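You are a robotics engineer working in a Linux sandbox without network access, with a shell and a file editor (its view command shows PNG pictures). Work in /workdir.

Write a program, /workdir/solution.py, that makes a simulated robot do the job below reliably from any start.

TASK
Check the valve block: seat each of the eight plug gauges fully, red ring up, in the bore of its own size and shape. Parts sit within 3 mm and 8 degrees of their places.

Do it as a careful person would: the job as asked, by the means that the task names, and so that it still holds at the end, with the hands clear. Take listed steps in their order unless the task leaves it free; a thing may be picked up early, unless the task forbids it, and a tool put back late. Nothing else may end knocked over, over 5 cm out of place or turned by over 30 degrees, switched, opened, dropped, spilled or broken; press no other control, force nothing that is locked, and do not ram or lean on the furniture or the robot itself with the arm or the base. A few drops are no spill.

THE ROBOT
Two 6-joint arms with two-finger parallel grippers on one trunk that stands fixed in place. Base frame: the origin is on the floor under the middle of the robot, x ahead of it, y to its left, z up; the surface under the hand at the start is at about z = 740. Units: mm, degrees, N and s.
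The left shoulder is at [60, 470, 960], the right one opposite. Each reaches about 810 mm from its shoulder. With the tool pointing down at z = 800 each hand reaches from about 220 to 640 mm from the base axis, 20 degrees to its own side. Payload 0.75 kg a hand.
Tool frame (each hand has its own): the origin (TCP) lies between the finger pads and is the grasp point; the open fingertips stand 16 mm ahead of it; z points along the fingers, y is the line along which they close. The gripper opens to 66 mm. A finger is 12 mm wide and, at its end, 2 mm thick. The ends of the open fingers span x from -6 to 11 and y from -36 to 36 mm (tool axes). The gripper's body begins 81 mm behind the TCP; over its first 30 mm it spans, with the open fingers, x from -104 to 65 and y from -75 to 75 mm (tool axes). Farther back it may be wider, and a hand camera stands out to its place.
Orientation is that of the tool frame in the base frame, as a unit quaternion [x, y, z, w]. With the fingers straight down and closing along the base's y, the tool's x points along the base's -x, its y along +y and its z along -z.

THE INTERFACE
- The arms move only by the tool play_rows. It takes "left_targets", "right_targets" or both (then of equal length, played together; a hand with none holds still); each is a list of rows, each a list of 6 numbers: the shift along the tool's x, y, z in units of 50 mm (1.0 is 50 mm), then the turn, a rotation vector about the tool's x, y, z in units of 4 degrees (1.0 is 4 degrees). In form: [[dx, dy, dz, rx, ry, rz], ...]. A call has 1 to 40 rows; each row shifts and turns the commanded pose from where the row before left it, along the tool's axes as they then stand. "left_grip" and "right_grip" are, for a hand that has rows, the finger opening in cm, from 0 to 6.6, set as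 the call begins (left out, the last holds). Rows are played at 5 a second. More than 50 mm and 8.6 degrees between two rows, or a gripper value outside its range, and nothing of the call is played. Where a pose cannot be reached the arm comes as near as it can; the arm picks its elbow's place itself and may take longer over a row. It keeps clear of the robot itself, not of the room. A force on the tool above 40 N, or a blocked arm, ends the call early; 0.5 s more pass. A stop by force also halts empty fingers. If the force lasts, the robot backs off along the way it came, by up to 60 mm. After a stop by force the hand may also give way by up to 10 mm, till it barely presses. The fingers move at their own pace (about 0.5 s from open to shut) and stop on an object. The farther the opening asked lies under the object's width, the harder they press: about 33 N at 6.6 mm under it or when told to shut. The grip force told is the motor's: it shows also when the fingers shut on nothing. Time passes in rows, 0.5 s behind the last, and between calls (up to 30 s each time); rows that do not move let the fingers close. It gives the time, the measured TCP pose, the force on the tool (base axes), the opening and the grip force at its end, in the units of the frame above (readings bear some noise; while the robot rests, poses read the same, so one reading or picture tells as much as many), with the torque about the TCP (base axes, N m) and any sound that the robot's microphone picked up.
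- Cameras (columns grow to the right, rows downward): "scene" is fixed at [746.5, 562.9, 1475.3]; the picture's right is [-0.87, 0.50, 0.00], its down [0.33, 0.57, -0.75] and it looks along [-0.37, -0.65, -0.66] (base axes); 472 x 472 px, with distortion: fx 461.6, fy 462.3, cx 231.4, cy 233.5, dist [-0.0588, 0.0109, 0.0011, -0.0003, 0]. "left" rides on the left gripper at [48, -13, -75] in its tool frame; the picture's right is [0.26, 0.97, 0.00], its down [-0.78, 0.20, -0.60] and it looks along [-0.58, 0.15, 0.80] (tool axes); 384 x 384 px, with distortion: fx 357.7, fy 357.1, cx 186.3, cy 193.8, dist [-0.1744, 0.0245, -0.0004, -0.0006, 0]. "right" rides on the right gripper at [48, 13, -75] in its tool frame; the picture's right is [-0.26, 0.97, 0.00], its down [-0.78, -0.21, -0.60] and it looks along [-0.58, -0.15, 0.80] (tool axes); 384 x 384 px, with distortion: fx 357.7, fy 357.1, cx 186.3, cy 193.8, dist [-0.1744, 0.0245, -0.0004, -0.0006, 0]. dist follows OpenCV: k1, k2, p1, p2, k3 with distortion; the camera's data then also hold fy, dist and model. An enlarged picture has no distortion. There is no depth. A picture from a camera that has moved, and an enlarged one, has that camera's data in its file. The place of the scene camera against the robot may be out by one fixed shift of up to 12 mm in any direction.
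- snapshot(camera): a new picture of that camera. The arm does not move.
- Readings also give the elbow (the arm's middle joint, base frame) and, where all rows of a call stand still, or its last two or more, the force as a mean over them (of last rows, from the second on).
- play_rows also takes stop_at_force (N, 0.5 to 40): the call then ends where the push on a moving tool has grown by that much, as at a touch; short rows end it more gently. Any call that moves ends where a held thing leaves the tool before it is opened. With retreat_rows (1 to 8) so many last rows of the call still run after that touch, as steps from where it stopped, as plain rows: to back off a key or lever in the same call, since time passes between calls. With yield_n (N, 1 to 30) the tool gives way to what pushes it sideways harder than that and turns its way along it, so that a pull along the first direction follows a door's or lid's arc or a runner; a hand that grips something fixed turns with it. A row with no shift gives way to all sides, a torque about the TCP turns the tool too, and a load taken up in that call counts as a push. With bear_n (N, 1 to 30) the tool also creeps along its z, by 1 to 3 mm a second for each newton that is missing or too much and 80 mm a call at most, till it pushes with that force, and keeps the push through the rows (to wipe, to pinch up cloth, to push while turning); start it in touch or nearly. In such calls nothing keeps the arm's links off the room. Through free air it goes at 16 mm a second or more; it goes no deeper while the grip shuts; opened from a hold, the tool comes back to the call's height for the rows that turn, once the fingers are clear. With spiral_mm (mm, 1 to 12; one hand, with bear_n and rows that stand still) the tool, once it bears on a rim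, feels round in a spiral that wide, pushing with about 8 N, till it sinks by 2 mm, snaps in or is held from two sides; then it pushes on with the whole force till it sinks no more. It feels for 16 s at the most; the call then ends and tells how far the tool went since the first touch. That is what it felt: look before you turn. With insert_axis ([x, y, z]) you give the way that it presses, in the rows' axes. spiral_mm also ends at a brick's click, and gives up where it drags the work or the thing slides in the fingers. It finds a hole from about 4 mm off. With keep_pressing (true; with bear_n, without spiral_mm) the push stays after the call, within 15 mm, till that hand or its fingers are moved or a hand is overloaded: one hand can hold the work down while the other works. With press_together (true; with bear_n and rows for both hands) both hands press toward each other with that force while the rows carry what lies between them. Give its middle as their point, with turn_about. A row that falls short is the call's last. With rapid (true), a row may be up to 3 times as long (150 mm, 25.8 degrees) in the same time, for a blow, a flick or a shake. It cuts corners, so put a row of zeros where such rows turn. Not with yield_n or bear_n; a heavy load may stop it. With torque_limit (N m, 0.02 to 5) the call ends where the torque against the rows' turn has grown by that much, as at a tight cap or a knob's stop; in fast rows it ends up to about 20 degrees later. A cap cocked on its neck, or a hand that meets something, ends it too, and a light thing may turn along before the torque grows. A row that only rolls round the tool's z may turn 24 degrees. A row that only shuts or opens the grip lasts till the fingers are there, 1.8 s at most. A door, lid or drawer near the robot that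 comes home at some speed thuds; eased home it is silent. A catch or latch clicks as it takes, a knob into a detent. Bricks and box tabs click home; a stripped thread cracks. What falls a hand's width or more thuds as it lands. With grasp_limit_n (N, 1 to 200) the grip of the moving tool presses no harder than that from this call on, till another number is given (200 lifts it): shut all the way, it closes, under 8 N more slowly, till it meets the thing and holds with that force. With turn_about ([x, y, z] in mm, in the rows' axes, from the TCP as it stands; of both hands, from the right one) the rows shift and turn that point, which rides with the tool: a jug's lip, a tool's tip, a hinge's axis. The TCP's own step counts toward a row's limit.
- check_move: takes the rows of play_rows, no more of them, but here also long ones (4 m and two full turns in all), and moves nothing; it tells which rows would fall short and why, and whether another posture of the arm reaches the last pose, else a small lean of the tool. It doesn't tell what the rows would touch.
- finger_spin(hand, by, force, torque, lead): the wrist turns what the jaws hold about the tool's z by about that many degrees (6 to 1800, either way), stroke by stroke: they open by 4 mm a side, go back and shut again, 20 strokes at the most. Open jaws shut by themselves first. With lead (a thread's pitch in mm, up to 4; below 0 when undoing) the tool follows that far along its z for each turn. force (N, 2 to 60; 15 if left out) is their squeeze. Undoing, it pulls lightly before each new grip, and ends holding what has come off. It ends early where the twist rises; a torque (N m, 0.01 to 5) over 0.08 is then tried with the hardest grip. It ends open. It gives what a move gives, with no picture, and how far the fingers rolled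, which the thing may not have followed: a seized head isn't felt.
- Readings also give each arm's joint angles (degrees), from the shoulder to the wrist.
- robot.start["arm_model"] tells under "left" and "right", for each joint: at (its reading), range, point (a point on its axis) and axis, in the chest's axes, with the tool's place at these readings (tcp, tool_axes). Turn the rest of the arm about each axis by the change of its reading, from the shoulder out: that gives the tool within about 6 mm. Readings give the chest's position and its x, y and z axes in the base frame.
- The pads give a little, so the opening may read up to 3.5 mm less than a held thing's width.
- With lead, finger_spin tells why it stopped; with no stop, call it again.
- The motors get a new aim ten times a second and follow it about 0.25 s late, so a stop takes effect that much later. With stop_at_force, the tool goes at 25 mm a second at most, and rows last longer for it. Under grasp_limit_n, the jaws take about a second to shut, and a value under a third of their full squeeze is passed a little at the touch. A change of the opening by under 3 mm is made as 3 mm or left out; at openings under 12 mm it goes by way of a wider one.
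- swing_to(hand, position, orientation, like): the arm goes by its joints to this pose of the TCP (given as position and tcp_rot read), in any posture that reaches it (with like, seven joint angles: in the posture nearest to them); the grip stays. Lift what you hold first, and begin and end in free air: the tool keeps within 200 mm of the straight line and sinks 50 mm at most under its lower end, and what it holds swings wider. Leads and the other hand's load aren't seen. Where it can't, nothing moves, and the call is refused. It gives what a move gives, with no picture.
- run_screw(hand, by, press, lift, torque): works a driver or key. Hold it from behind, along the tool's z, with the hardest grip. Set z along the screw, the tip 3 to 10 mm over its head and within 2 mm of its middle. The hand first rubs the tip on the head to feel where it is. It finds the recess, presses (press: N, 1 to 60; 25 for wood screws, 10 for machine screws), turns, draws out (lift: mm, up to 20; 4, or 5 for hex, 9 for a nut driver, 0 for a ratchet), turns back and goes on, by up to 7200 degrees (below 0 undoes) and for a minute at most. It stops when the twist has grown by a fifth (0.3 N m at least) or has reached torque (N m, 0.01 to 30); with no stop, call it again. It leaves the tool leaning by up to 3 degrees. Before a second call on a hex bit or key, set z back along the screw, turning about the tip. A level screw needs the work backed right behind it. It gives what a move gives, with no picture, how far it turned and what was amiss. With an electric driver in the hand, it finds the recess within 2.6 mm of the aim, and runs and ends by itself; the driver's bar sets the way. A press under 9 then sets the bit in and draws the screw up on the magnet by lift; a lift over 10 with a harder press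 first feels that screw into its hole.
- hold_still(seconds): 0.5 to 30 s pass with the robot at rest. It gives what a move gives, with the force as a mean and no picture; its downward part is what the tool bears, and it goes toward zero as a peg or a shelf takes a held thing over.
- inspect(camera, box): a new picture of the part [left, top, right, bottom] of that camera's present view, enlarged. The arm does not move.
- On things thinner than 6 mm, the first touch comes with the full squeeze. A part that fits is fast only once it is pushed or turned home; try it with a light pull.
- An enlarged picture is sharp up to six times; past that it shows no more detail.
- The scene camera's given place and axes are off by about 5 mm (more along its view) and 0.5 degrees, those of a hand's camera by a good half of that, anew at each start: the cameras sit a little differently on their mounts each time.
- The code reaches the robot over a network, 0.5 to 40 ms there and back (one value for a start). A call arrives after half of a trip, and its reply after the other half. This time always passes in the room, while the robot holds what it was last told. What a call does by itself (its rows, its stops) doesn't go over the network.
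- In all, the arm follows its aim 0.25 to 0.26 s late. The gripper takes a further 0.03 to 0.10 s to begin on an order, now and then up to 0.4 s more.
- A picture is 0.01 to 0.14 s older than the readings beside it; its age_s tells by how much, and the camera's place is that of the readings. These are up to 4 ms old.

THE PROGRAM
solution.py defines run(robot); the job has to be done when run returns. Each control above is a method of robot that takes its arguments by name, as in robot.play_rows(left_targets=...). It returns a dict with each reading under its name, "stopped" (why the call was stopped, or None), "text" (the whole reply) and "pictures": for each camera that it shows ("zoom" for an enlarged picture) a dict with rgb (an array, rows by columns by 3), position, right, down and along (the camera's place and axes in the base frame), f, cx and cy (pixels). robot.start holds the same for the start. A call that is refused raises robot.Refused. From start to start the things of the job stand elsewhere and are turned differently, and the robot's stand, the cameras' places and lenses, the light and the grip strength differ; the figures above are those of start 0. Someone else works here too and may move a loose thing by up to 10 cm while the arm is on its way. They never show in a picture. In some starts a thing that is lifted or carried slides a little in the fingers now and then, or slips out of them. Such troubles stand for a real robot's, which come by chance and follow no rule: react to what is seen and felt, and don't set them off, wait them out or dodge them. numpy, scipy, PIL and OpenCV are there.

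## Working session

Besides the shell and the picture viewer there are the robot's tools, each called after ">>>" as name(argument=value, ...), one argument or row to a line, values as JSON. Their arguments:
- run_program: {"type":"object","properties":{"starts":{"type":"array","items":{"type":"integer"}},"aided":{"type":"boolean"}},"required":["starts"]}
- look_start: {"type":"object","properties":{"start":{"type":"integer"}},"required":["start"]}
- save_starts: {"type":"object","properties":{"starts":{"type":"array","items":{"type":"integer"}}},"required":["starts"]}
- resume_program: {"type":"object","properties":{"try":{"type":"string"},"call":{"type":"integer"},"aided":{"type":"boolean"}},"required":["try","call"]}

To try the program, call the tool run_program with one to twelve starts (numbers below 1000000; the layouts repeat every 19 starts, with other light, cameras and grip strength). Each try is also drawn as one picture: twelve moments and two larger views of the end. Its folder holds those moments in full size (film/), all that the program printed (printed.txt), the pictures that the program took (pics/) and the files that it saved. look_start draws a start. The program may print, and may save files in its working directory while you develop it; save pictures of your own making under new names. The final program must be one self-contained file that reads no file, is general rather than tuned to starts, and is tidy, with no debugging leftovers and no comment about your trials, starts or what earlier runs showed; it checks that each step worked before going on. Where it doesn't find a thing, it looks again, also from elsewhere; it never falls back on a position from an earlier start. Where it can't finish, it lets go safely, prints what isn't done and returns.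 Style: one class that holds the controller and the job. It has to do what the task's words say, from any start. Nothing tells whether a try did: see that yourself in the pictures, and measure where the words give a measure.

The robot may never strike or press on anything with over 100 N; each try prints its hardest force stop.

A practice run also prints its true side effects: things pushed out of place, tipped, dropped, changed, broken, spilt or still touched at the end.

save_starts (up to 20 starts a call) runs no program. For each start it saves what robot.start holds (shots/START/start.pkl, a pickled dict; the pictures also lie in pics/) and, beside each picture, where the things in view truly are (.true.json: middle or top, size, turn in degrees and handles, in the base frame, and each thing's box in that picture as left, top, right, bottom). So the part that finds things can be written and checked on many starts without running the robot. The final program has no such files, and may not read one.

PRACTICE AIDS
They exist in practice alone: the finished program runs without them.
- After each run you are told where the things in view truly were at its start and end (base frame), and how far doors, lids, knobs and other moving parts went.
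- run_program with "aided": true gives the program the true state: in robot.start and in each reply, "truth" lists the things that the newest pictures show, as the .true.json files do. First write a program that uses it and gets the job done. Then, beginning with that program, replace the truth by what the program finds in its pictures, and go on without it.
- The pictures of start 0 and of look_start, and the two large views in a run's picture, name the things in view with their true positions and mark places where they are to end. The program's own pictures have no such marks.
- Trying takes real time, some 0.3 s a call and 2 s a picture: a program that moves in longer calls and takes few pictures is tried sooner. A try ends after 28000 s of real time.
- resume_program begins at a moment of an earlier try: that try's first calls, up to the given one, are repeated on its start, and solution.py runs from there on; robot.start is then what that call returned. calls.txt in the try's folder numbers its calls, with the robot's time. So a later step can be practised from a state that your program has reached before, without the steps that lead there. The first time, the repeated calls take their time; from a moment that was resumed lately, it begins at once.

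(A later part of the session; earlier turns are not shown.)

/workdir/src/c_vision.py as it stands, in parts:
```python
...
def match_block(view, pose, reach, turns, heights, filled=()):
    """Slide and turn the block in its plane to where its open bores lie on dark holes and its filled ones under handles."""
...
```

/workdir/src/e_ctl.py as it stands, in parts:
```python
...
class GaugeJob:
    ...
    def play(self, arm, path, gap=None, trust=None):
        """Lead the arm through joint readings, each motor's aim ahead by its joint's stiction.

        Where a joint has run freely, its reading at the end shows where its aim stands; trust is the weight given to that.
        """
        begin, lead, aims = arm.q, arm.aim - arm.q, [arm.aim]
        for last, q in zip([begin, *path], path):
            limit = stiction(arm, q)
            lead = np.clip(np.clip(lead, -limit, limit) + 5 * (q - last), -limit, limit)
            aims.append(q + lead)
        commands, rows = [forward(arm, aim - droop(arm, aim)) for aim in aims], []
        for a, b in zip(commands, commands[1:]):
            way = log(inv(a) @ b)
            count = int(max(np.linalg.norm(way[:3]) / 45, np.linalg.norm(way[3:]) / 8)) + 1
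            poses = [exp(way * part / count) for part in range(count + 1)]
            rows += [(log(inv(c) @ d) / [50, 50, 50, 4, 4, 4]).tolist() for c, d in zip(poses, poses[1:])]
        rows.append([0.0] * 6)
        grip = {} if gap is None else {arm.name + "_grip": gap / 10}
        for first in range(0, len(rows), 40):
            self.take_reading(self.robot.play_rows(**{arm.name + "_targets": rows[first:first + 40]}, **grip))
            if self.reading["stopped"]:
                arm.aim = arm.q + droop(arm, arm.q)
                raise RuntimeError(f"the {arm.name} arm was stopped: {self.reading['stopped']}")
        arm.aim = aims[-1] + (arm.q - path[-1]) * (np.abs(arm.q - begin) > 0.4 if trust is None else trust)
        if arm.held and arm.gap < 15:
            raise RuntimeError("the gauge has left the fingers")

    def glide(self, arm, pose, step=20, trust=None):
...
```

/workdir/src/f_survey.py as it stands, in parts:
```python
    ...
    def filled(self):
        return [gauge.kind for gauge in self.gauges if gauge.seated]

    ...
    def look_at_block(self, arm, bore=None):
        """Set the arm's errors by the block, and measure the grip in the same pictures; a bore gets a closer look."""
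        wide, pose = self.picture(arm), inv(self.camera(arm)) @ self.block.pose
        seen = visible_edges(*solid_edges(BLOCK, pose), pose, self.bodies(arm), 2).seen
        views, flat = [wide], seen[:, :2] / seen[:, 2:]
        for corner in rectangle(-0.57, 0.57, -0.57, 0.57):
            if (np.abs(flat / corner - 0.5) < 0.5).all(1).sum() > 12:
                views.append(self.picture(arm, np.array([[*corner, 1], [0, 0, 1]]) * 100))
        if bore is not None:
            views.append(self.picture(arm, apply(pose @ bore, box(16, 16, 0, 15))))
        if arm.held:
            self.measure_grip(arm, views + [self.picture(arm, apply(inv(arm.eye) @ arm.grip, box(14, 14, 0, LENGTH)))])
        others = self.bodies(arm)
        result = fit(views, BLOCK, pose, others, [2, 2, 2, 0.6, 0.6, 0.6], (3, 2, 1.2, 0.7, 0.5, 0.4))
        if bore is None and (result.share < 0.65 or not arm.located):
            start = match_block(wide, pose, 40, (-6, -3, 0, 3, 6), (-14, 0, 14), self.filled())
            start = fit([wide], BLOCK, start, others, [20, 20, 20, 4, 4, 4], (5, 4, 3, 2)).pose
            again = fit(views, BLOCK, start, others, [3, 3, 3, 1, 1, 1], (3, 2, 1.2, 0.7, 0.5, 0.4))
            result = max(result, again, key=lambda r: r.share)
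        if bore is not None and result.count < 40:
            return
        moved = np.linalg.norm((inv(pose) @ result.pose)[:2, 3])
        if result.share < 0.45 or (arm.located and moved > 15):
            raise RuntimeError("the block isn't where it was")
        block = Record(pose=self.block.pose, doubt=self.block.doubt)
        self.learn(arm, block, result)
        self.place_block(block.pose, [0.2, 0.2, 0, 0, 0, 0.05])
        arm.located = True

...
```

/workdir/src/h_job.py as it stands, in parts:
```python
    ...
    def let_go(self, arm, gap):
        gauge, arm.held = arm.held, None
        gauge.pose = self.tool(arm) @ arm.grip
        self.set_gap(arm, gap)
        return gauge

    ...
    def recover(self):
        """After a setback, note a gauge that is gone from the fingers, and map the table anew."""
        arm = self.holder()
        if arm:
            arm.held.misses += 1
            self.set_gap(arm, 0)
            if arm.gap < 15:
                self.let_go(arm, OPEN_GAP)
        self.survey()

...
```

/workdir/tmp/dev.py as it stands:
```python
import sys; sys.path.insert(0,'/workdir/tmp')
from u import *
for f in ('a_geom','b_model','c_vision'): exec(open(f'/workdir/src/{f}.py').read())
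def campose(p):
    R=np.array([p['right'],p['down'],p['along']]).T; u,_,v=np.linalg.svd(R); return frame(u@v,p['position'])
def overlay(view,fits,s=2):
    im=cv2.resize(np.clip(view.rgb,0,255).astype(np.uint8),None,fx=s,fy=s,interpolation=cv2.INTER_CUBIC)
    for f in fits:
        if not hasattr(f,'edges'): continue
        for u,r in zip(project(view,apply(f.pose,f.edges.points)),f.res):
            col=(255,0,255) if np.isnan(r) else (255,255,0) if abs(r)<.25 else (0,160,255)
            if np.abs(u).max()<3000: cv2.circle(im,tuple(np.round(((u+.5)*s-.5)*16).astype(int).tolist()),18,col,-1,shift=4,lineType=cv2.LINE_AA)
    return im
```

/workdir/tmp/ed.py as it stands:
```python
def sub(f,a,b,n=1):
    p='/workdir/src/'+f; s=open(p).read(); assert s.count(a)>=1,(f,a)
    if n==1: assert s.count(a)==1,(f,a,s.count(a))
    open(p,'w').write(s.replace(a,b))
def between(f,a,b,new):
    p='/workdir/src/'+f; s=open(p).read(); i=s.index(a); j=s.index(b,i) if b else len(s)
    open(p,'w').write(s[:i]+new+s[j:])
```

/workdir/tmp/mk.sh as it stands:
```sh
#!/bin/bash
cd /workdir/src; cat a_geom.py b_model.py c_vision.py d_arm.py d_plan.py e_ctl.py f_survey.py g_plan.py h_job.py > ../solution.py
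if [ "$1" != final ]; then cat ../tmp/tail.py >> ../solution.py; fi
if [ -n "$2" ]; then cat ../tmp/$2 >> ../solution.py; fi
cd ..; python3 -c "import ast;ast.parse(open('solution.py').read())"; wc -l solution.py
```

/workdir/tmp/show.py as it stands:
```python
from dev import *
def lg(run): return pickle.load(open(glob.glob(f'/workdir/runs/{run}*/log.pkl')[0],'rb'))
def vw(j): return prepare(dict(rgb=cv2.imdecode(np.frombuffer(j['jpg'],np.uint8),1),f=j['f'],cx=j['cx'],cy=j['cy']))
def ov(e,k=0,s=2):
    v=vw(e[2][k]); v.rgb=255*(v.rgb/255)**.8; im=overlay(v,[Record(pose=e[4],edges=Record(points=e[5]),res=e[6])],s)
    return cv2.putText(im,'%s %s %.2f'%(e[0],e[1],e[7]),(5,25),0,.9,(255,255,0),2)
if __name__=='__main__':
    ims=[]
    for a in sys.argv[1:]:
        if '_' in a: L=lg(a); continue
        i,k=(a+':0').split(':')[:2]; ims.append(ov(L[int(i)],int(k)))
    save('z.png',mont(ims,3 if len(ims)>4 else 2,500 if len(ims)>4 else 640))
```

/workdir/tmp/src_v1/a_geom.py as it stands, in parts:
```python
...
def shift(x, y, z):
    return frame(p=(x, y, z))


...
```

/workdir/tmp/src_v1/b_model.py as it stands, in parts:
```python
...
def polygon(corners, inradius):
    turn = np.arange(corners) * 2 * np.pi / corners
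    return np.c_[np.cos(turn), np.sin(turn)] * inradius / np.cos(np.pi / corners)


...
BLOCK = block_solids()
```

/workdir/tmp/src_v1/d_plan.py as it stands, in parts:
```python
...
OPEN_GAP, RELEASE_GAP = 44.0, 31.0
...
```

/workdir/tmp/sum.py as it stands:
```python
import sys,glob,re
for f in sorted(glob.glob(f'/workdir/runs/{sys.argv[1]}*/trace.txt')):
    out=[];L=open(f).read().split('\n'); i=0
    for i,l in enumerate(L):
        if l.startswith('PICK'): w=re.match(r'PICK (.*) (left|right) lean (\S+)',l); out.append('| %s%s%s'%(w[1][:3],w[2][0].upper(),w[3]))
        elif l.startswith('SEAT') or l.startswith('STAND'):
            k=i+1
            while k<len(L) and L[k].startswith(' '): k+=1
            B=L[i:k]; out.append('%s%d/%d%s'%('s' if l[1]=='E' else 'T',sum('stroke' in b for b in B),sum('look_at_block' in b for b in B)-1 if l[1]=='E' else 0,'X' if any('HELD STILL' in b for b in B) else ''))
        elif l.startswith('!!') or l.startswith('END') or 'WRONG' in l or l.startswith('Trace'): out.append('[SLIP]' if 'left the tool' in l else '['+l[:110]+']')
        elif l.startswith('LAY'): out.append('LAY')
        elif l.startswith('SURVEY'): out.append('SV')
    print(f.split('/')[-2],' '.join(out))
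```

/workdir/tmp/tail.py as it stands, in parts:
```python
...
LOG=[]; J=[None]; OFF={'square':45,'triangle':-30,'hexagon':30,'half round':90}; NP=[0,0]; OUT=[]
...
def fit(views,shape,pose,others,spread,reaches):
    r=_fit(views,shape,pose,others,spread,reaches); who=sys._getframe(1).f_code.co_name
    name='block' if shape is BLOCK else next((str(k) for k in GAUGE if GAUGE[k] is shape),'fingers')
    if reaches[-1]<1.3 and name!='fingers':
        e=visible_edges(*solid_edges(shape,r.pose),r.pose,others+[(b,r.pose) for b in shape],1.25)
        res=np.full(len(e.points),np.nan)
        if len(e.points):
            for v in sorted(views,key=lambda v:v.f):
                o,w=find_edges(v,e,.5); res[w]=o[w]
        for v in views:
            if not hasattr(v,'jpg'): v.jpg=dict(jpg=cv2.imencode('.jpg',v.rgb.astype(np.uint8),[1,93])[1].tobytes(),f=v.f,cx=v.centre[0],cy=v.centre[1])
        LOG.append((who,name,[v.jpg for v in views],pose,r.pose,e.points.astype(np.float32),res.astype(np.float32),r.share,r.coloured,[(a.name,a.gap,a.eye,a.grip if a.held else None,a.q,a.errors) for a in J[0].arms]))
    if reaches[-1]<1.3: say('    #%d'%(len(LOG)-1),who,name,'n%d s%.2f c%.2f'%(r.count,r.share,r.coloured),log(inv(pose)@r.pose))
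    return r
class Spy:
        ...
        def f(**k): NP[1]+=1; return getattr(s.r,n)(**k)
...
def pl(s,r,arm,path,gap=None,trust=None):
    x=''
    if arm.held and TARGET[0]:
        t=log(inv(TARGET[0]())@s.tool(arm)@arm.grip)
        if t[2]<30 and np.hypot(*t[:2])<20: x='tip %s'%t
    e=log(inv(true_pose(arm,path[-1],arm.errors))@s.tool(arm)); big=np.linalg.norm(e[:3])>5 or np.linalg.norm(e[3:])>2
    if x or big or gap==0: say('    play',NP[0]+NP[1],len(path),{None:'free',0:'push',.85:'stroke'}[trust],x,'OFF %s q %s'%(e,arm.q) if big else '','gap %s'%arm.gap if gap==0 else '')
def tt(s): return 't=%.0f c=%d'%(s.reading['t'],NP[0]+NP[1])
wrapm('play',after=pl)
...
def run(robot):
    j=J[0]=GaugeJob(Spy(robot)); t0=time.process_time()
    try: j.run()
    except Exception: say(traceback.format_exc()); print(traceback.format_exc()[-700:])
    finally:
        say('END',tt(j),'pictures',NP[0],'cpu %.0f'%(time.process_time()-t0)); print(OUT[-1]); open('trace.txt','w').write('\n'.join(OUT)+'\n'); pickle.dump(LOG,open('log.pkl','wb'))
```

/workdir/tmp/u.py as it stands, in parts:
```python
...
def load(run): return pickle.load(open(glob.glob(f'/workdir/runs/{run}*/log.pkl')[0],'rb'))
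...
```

```bash
cd /workdir; python3 tmp/sum.py 025
```

```text
025_start1 SV | triL30 s2/1 | halR15 s2/1 | flaR25 s7/3 | medR5 [SLIP] [!! play the gauge has left the fingers] [!! play the gauge has left the fingers] [!! play the gauge has left the fingers] [!! play the gauge has left the fingers] [!! play the gauge has left the fingers] [!! play the gauge has left the fingers] [!! play the gauge has left the fingers] [!! play the gauge has left the fingers] [!! play the gauge has left the fingers] [!! play the gauge has left the fingers] [!! play the gauge has left the fingers] [!! play the gauge has left the fingers] [!! play the gauge has left the fingers] [!! play the gauge has left the fingers] [!! play the gauge has left the fingers] [!! play the gauge has left the fingers] [!! play the gauge has left the fingers] [!! play the gauge has left the fingers] [!! play the gauge has left the fingers] [!! play the gauge has left the fingers] [!! play the gauge has left the fingers] [!! play the gauge has left the fingers] [!! play the gauge has left the fingers] [!! play the gauge has left the fingers] [!! play the gauge has left the fingers] [!! play the gauge has left the fingers] [!! play the gauge has left the fingers] [!! play the gauge has left the fingers] [!! play the gauge has left the fingers] [!! play the gauge has left the fingers] [!! play the gauge has left the fingers] [!! play the gauge has left the fingers] [!! play the gauge has left the fingers] [!! play the gauge has left the fingers] [!! play the gauge has left the fingers] [!! play the gauge has left the fingers] [!! play the gauge has left the fingers] [!! play the gauge has left the fingers] [!! play the gauge has left the fingers] [!! play the gauge has left the fingers] [!! play the gauge has left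 the fingers] [!! play the gauge has left the fingers] [!! play the gauge has left the fingers] [!! play the gauge has left the fingers] [!! play the gauge has left the fingers] [!! play the gauge has left the fingers] [!! play the gauge has left the fingers] [!! play the gauge has left the fingers] [!! play the gauge has left the fingers] [!! play the gauge has left the fingers] [!! play the gauge has left the fingers] [!! play the gauge has left the fingers] [!! play the gauge has left the fingers] [!! play the gauge has left the fingers] [!! play the gauge has left the fingers] [!! play the gauge has left the fingers] [!! play the gauge has left the fingers] [!! play the gauge has left the fingers] [!! play the gauge has left the fingers] [!! play the gauge has left the fingers] [!! play the gauge has left the fingers] [!! play the gauge has left the fingers] [!! play the gauge has left the fingers] [!! play the gauge has left the fingers] [!! play the gauge has left the fingers] [!! play the gauge has left the fingers] [!! play the gauge has left the fingers] [!! play the gauge has left the fingers] [!! play the gauge has left the fingers] [!! play the gauge has left the fingers] [!! play the gauge has left the fingers] [!! play the gauge has left the fingers] [!! play the gauge has left the fingers] [!! play the gauge has left the fingers] [!! play the gauge has left the fingers] [!! play the gauge has left the fingers] [!! play the gauge has left the fingers] [!! play the gauge has left the fingers] [!! play the gauge has left the fingers] [!! play the gauge has left the fingers] [!! play the gauge has left the fingers] [!! play the gauge has left the fingers] [!! play the gauge has left the fingers] [!! play the gauge has left the fingers] [!! play the gauge has left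 the fingers] [!! play the gauge has left the fingers] [!! play the gauge has left the fingers] [!! play the gauge has left the fingers] [!! play the gauge has left the fingers] [!! play the gauge has left the fingers] [!! play the gauge has left the fingers] [!! play the gauge has left the fingers] [!! play the gauge has left the fingers] LAY [!! play the gauge has left the fingers] [!! play the gauge has left the fingers] [!! play the gauge has left the fingers] [!! play the gauge has left the fingers] [!! play the gauge has left the fingers] [END t=336 c=266 pictures 99 cpu 10]
025_start3 SV | triR15 s11/3 | halR0 s2/1 | medR0 s6/2 | larR20 s5/1 | smaR30 s7/2 | hexR0 s4/2 | flaR20 s3/1 | squL15 T2/0 | squR0 s5/1 SV [END t=436 c=398 pictures 216 cpu 29]
025_start4 SV | squL20 s13/6 | medR20 s5/2 | halL25 s5/2 | flaL5 s7/3 | larL0 s3/1 | smaL20 s4/4 | triL25 s5/3 | hexR25 s5/1 SV [END t=406 c=420 pictures 232 cpu 20]
025_start6 SV | halR45 T3/0 | halR25 s10/4 | medR20 s5/1 | triL25 s2/1 | squR25 s3/1 | flaR30 s2/1 | hexR5 s3/1 | larL25 s17/6X s6/2 | smaL45 T2/0 | smaR20 s12/6 SV [END t=524 c=541 pictures 296 cpu 27]
025_start8 SV | halR25 s5/1 | medR20 s12/5 | squR15 s4/1 | smaL25 s7/3 | triL0 s9/5 | larL0 s4/2 | hexR10 s5/1 | flaL52 T3/0 | flaL5 s0/1 [!! look_at_block the block isn't where it was] SV s0/1 [!! look_at_block the block isn't where it was] SV T2/0 | flaL20 s5/2 SV [END t=518 c=537 pictures 307 cpu 30]
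025_start9 SV | triL30 s2/1 | halR15 s5/1 | medR10 s3/1 | flaR5 s5/1 | smaR10 s5/1 | squR15 s7/2 | larL25 s18/6 | hexR45 T2/0 | hexR10 s3/1 SV [END t=434 c=410 pictures 219 cpu 24]
```

```bash
cd /workdir/tmp; python3 - <<'E'
from ed import *
sub('e_ctl.py','''        if arm.held and arm.gap < 15:
            raise RuntimeError("the gauge has left the fingers")
''','''        if arm.held and arm.gap < 4:
            self.let_go(arm, OPEN_GAP)
            raise RuntimeError("the gauge has left the fingers")
''')
sub('h_job.py','''        """After a setback, note a gauge that is gone from the fingers, and map the table anew."""''','''        """After a setback, feel whether a held gauge is still in the fingers, and map the table anew."""''')
sub('h_job.py','''            if arm.gap < 15:
                self.let_go(arm, OPEN_GAP)
''','')
E
python3 -c "
import json;t=json.load(open('/workdir/shots/1/pics/000_scene.true.json'));t=t if isinstance(t,list) else t['things'];print(t[0])"
cd ..; awk '/^SEAT flat/{f=1} /^STAND/{f=0} f' runs/025_start8/trace.txt | cut -c1-130 | head -20; awk '/^SEAT large/,/->/' runs/025_start9/trace.txt | cut -c1-130
```

```text
{'name': 'square plug gauge', 'centre': [324.0, 149.0, 781.0], 'size': [23.0, 23.0, 82.0], 'yaw': 176.0, 'tilt': 0, 'foot_top_z': [740.0, 822.0], 'box': [253, 316, 267, 351]}
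SEAT flat t=438 c=441
    #215 measure_grip flat n187 s0.88 c0.88 [-0.1  0.   0.1  0.  -0.   0.1]
    #216 look_at_block block n288 s0.30 c0.00 [ 1.4  0.5  2.  -1.   0.1 -0.2]
    #217 look_at_block block n288 s0.20 c0.00 [-0.5  1.9  4.8  0.   0.1  0.6]
!! look_at_block the block isn't where it was
    play 447 5 push   gap 22.1
SURVEY t=445 c=447
    #218 find_block block n379 s0.58 c0.00 [-2.9  1.6 -0.2  0.2 -0.5  0. ]
    #219 sits small round n201 s0.70 c0.79 [ 0.3 -0.1 -0.3  0.3 -0.3 -0. ]
    #220 sits triangle n202 s0.66 c0.76 [ 0.3  0.6  1.   0.5  0.1 -0.3]
    #221 sits large round n244 s0.64 c0.77 [-0.   0.4  0.1  0.5  0.2  0. ]
    #222 sits square n252 s0.65 c0.79 [ 0.7 -0.4  0.9  0.2 -0.5 -0.1]
    #223 sits hexagon n266 s0.58 c0.72 [-0.4 -0.2 -0.4 -0.3  0.3 -0.1]
    #224 sits half round n188 s0.68 c0.75 [-0.7  0.1  0.9 -0.3  0.3  0.1]
    #225 sits medium round n197 s0.65 c0.72 [-0.3 -0.1 -0.1 -0.3  0.2  0. ]
  block [405.2  43.2 766. ] -0.0 spots 12 clutter []
    #226 measure_grip flat n195 s0.91 c0.90 [ 0.  -0.  -0.1 -0.   0.1 -0.1]
SEAT flat t=450 c=458
    #227 measure_grip flat n184 s0.86 c0.85 [-0.  -0.   0.2 -0.  -0.1  0.1]
    #228 look_at_block block n295 s0.29 c0.47 [ 1.3  0.6  1.5 -1.  -0.2 -0.2]
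SEAT large round t=280 c=270
    #151 measure_grip large round n205 s0.77 c0.64 [ 0.   0.1  0.   0.  -0.1 -0. ]
    #152 look_at_block block n359 s0.64 c0.33 [-0.4  0.9 -1.3  0.1  0.1  0. ]
    #153 look_at_block block n359 s0.64 c0.35 [ 0.1  0.   0.4 -0.2 -0.3 -0.1]
    #154 measure_grip large round n216 s0.77 c0.61 [-0.   0.  -0.1  0.1  0.1 -0. ]
    play 278 3 free tip [ 1.5 -2.2 26.5 -0.3 -0.1 -0.2]  
    play 279 7 stroke tip [-1.5 -1.   5.4 -0.  -0.  -0.2]  
    #155 measure_grip large round n216 s0.80 c0.70 [ 0.1  0.1  0.1  0.  -0.2 -0. ]
    #156 look_at_block block n317 s0.76 c0.00 [ 0.5 -0.1  0.  -0.1 -0.2  0.1]
    play 285 7 stroke tip [ 0.  -0.9  0.8  0.   0.1 -0.2]  
    play 286 7 stroke tip [-2.1 -0.8  2.6  0.2 -0.2  0.1]  
    play 287 7 stroke tip [ 1.   0.8  3.5 -0.2 -0.   0.1]  
    play 288 7 stroke tip [-0.4 -0.8  3.6 -0.1  0.1  0. ]  
    play 289 3 push tip [ 0.5 -1.3 -1.3 -0.2 -0.1 -0.1]  
    #157 measure_grip large round n212 s0.75 c0.68 [-0.8  0.9  0.1  0.8  0.6  0. ]
    play 291 2 push tip [-1.   0.4  5.2  1.   0.9 -0.1]  
    #158 measure_grip large round n216 s0.82 c0.73 [ 0.5 -0.3 -0.  -0.3 -0.4  0. ]
    #159 look_at_block block n308 s0.74 c0.04 [-0.4 -0.4  0.1 -0.1 -0.1 -0. ]
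    play 297 7 stroke tip [ 0.5  1.8  1.8  0.1 -0.  -0.2]  
    play 298 7 stroke tip [ 2.   1.6  2.3  0.3 -0.  -0.1]  
    play 299 7 stroke tip [-4.8 -1.1  1.5 -0.1  0.4 -0. ]  
    play 300 7 stroke tip [ 0.3 -1.2  3.5 -0.2 -0.1  0.4]  
    play 301 3 push tip [ 1.3 -1.7 -0.2 -0.3 -0.2  0.3]  
    #160 measure_grip large round n213 s0.76 c0.67 [-0.7  0.7 -0.1  0.7  0.7  0. ]
    play 303 2 push tip [ 0.2 -0.6  4.6  0.6  0.7  0.3]  
    #161 measure_grip large round n214 s0.81 c0.72 [-0.1  0.3  0.1  0.3  0.1  0. ]
    #162 look_at_block block n311 s0.75 c0.88 [ 0.1  0.2 -0.3 -0.  -0.   0. ]
    play 309 7 stroke tip [ 3.6  0.1  2.2  0.  -0.4 -0.3]  
    play 310 7 stroke tip [ 0.9  0.4  3.2 -0.   0.2  0.1]  
    play 311 3 push tip [ 1.4 -0.6 -0.8 -0.2  0.1  0.2]  
    #163 measure_grip large round n212 s0.75 c0.69 [-0.8  0.8 -0.   0.8  0.7 -0. ]
    play 313 2 push tip [0.1 0.5 5.4 0.7 1.1 0.1]  
    #164 measure_grip large round n212 s0.80 c0.70 [ 0.1  0.1  0.   0.1 -0.1  0. ]
    #165 look_at_block block n303 s0.76 c0.00 [ 0.1 -0.1  0.2 -0.1 -0.   0. ]
    play 319 7 stroke tip [-0.3  0.4  2.4 -0.  -0.1 -0. ]  
    play 320 7 stroke tip [-1.1  0.5  1.3  0.   0.  -0.1]  
    play 321 7 stroke tip [ 0.2  1.9  4.6 -0.  -0.2 -0. ]  
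    play 322 7 stroke tip [0.6 0.7 2.5 0.2 0.2 0.2]  
    play 323 2 push tip [ 1.6 -0.4 -0.8 -0.2  0.1  0.3]  
    #166 measure_grip large round n213 s0.78 c0.74 [-0.6  0.5 -0.   0.5  0.6  0. ]
    play 325 2 push tip [-0.6  1.4  3.8  0.6  1.   0.2]  
    #167 measure_grip large round n213 s0.80 c0.69 [ 0.   0.2 -0.   0.2  0.  -0. ]
    #168 look_at_block block n309 s0.75 c0.00 [-0.2  0.1 -0.1 -0.  -0.1 -0. ]
    play 331 7 stroke tip [-0.3  0.9  0.8 -0.2  0.1  0.1]  
    play 332 7 stroke tip [-2.   0.1  1.5  0.2 -0.  -0.1]  
    play 333 7 stroke tip [-1.4 -0.6  3.8 -0.1  0.  -0. ]  
    play 334 3 push tip [-0.2  0.5 -4.6 -0.1 -0.1  0.1]  
    #169 measure_grip large round n212 s0.69 c0.68 [-0.1 -0.1  0.  -0.1  0.  -0. ]
    play 336 5 push tip [  0.5   0.3 -17.3  -0.1  -0.3  -0. ]  
    #170 measure_grip large round n213 s0.68 c0.69 [ 0. -0.  0. -0. -0. -0.]
    #171 sits large round n225 s0.73 c0.79 [ 0.3  0.3  0.7 -0.1 -0.1 -0. ]
  -> released
```

```bash
cd /workdir/tmp; python3 show.py 025_start8 216 217 228 229; awk '/^PICK flat left lean 5 /{f=1} /^SEAT/{f=0} f' ../runs/025_start8/trace.txt | cut -c1-130; grep -n "look_at_block" ../runs/025_start8/trace.txt | tail -14 | cut -c1-120
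```

```text
PICK flat left lean 5 az 114 [261.  146.6 740. ] t=423 c=430
    #206 look_at_gauge None n108 s0.75 c0.75 [-0.6  0.2  2.2  0.5 -0.5 -0. ]
    #207 rate_kinds small round n211 s0.46 c0.60 [ 0.  0. -0. -0. -0.  0.]
    #208 rate_kinds flat n220 s0.83 c0.82 [ 0.1  0.  -0.1  0.  -0.1 -0.4]
    #209 rate_kinds half round n209 s0.58 c0.68 [ 0.   0.1 -0.   0.  -0.  -0.2]
    #210 look_at_gauge None n109 s0.80 c0.80 [-0.1 -0.3  0.3 -0.   0.   0. ]
    #211 look_at_gauge flat n221 s0.86 c0.85 [ 0.1  0.  -0.1 -0.  -0.1 -0. ]
    #212 look_at_gauge None n106 s0.82 c0.82 [ 0.4  0.  -0.1 -0.1 -0.1  0. ]
    #213 look_at_gauge flat n235 s0.87 c0.89 [ 0.   0.  -0.   0.  -0.   0.1]
    play 439 5 push   gap 22.1
    #214 measure_grip flat n198 s0.94 c0.91 [ 0.6  0.7 -0.2  0.7 -0.3 -0.1]
271:    #162 look_at_block block n251 s0.70 c0.09 [-1.3 -2.3  0.1 -0.4  0.3  0.1]
276:    #165 look_at_block block n197 s0.85 c0.00 [ 1.   0.6 -0.  -0.1  0.1  0.2]
282:    #168 look_at_block block n194 s0.84 c0.00 [-0.4  0.1 -0.4  0.   0.1 -0.1]
304:    #182 look_at_block block n336 s0.77 c0.00 [ 0.  -1.8 -0.1 -0.2 -0.2  0.2]
309:    #185 look_at_block block n254 s0.85 c0.00 [ 0.1 -0.3  0.2 -0.1  0.1 -0.1]
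360:    #216 look_at_block block n288 s0.30 c0.00 [ 1.4  0.5  2.  -1.   0.1 -0.2]
361:    #217 look_at_block block n288 s0.20 c0.00 [-0.5  1.9  4.8  0.   0.1  0.6]
362:!! look_at_block the block isn't where it was
377:    #228 look_at_block block n295 s0.29 c0.47 [ 1.3  0.6  1.5 -1.  -0.2 -0.2]
378:    #229 look_at_block block n291 s0.25 c0.00 [ 0.4  1.3  1.8 -0.1  0.3  1.3]
379:!! look_at_block the block isn't where it was
417:    #255 look_at_block block n301 s0.36 c0.00 [ 2.3  2.2  0.6 -0.2  0.4 -0.2]
418:    #256 look_at_block block n290 s0.74 c0.00 [ 0.2 -0.2  0.1 -0.2 -0.3  0. ]
423:    #259 look_at_block block n201 s0.85 c0.00 [-0.5  0.6 -0.4 -0.  -0.1  0. ]
```

View /workdir/tmp/z.png

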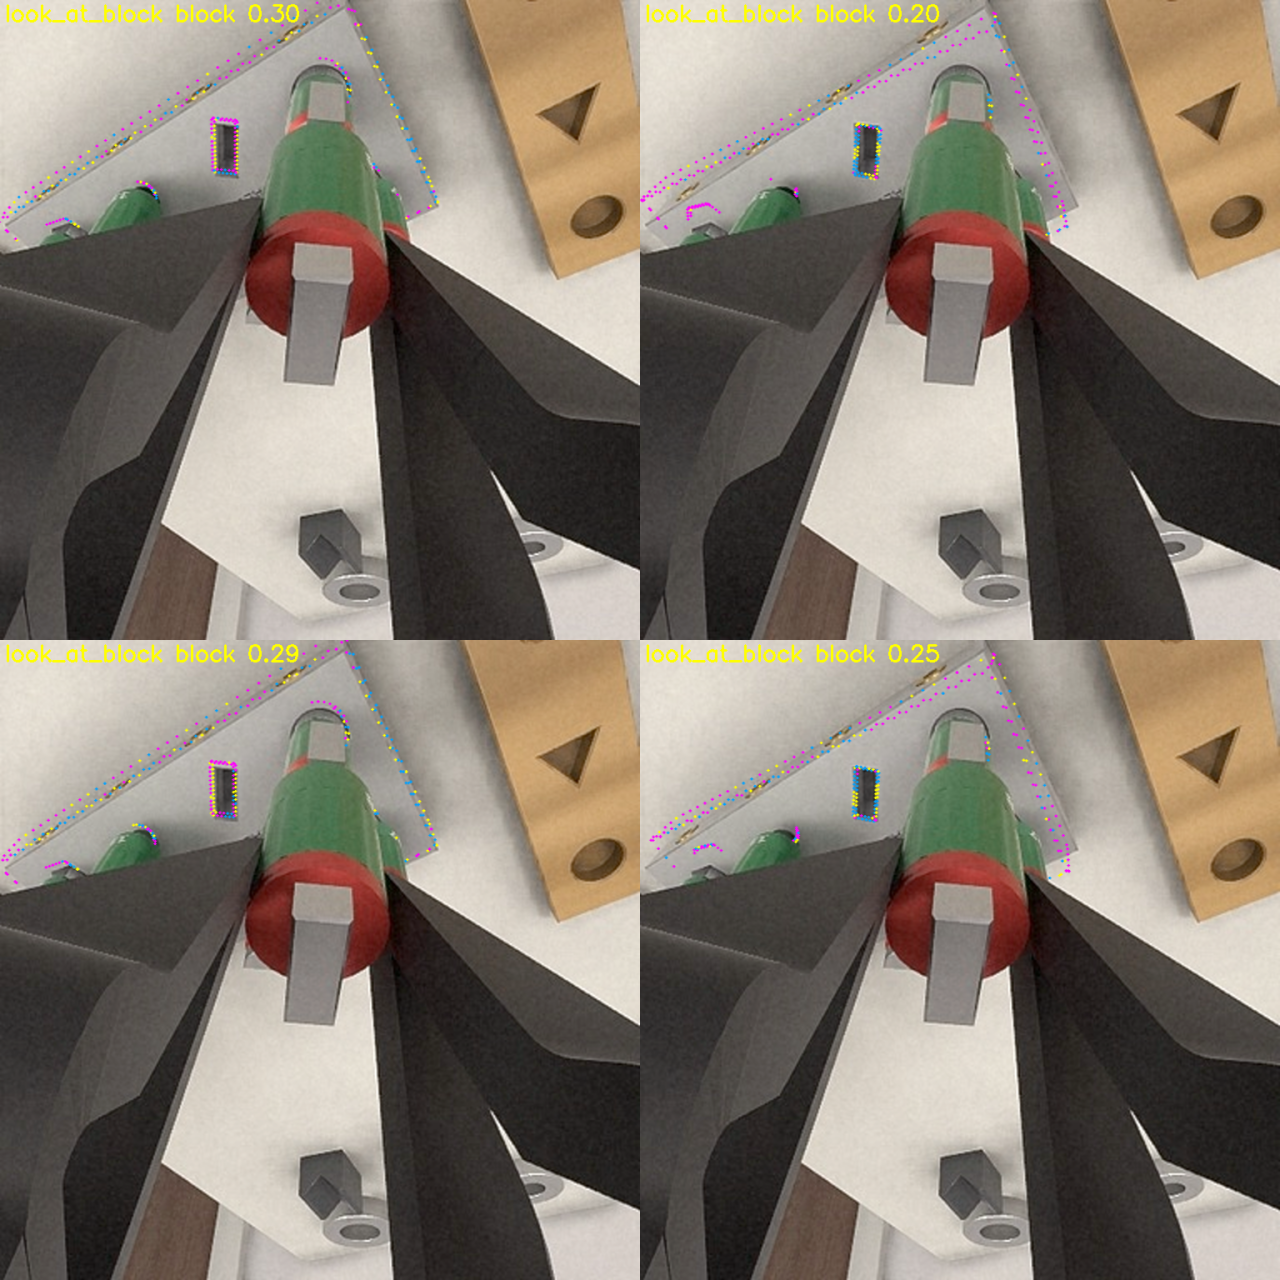

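```bash
cd /workdir/tmp; python3 - <<'E'
from ed import *
between('f_survey.py','''        result = fit(views, BLOCK, pose, others, [2, 2, 2, 0.6''','''        if bore is not None and result.count < 40:''','''        reaches = (3, 2, 1.2, 0.7, 0.5, 0.4)
        result = fit(views, BLOCK, pose, others, [2, 2, 2, 0.6, 0.6, 0.6], reaches)
        if bore is None and (result.share < 0.65 or not arm.located):
            start = match_block(wide, pose, 40, (-6, -3, 0, 3, 6), (-14, 0, 14), self.filled())
            starts = [fit([wide], BLOCK, start, others, [20, 20, 20, 4, 4, 4], (5, 4, 3, 2)).pose]
            starts += [match_block(wide, pose, 12, [0], [0], self.filled())] + [pose @ shift(*step, 0) for step in polygon(6, 4)]
            result = max(result, *(fit(views, BLOCK, start, others, [3, 3, 3, 1, 1, 1], reaches) for start in starts),
                         key=lambda result: result.share)
''')
s=open('tail.py').read()
s=s.replace("""'gap %s'%arm.gap if gap==0 else '')""","""'gap %s'%arm.gap if gap==0 else '')
    if x or trust==.85: STR.append((NP[0]+NP[1],arm.name,trust,np.array(path),arm.q,arm.aim,arm.errors,t if x else None,s.reading[arm.name+'_force']))""").replace("LOG=[];","LOG=[]; STR=[];").replace("pickle.dump(LOG,open('log.pkl','wb'))","pickle.dump(LOG,open('log.pkl','wb')); pickle.dump(STR,open('str.pkl','wb'))")
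s=s.replace("if reaches[-1]<1.3 and name!='fingers':","if reaches[-1]<1.3 and name!='fingers':")
open('tail.py','w').write(s)
s=open('sum.py').read()
s=s.replace("    print(f.split('/')[-2],' '.join(out))","    out=[o for i,o in enumerate(out) if o not in out[max(0,i-2):i] or o[0]!='[']\n    print(f.split('/')[-2],' '.join(out)[:1200])")
s=s.replace("sum('look_at_block' in b for b in B)-1 if l[1]=='E' else 0","sum('look_at_block' in b and 'look_at_block' not in a for a,b in zip(B,B[1:]))-1 if l[1]=='E' else 0")
open('sum.py','w').write(s)
E
cd ..; tmp/mk.sh dev
```

```text
1428 solution.py
```

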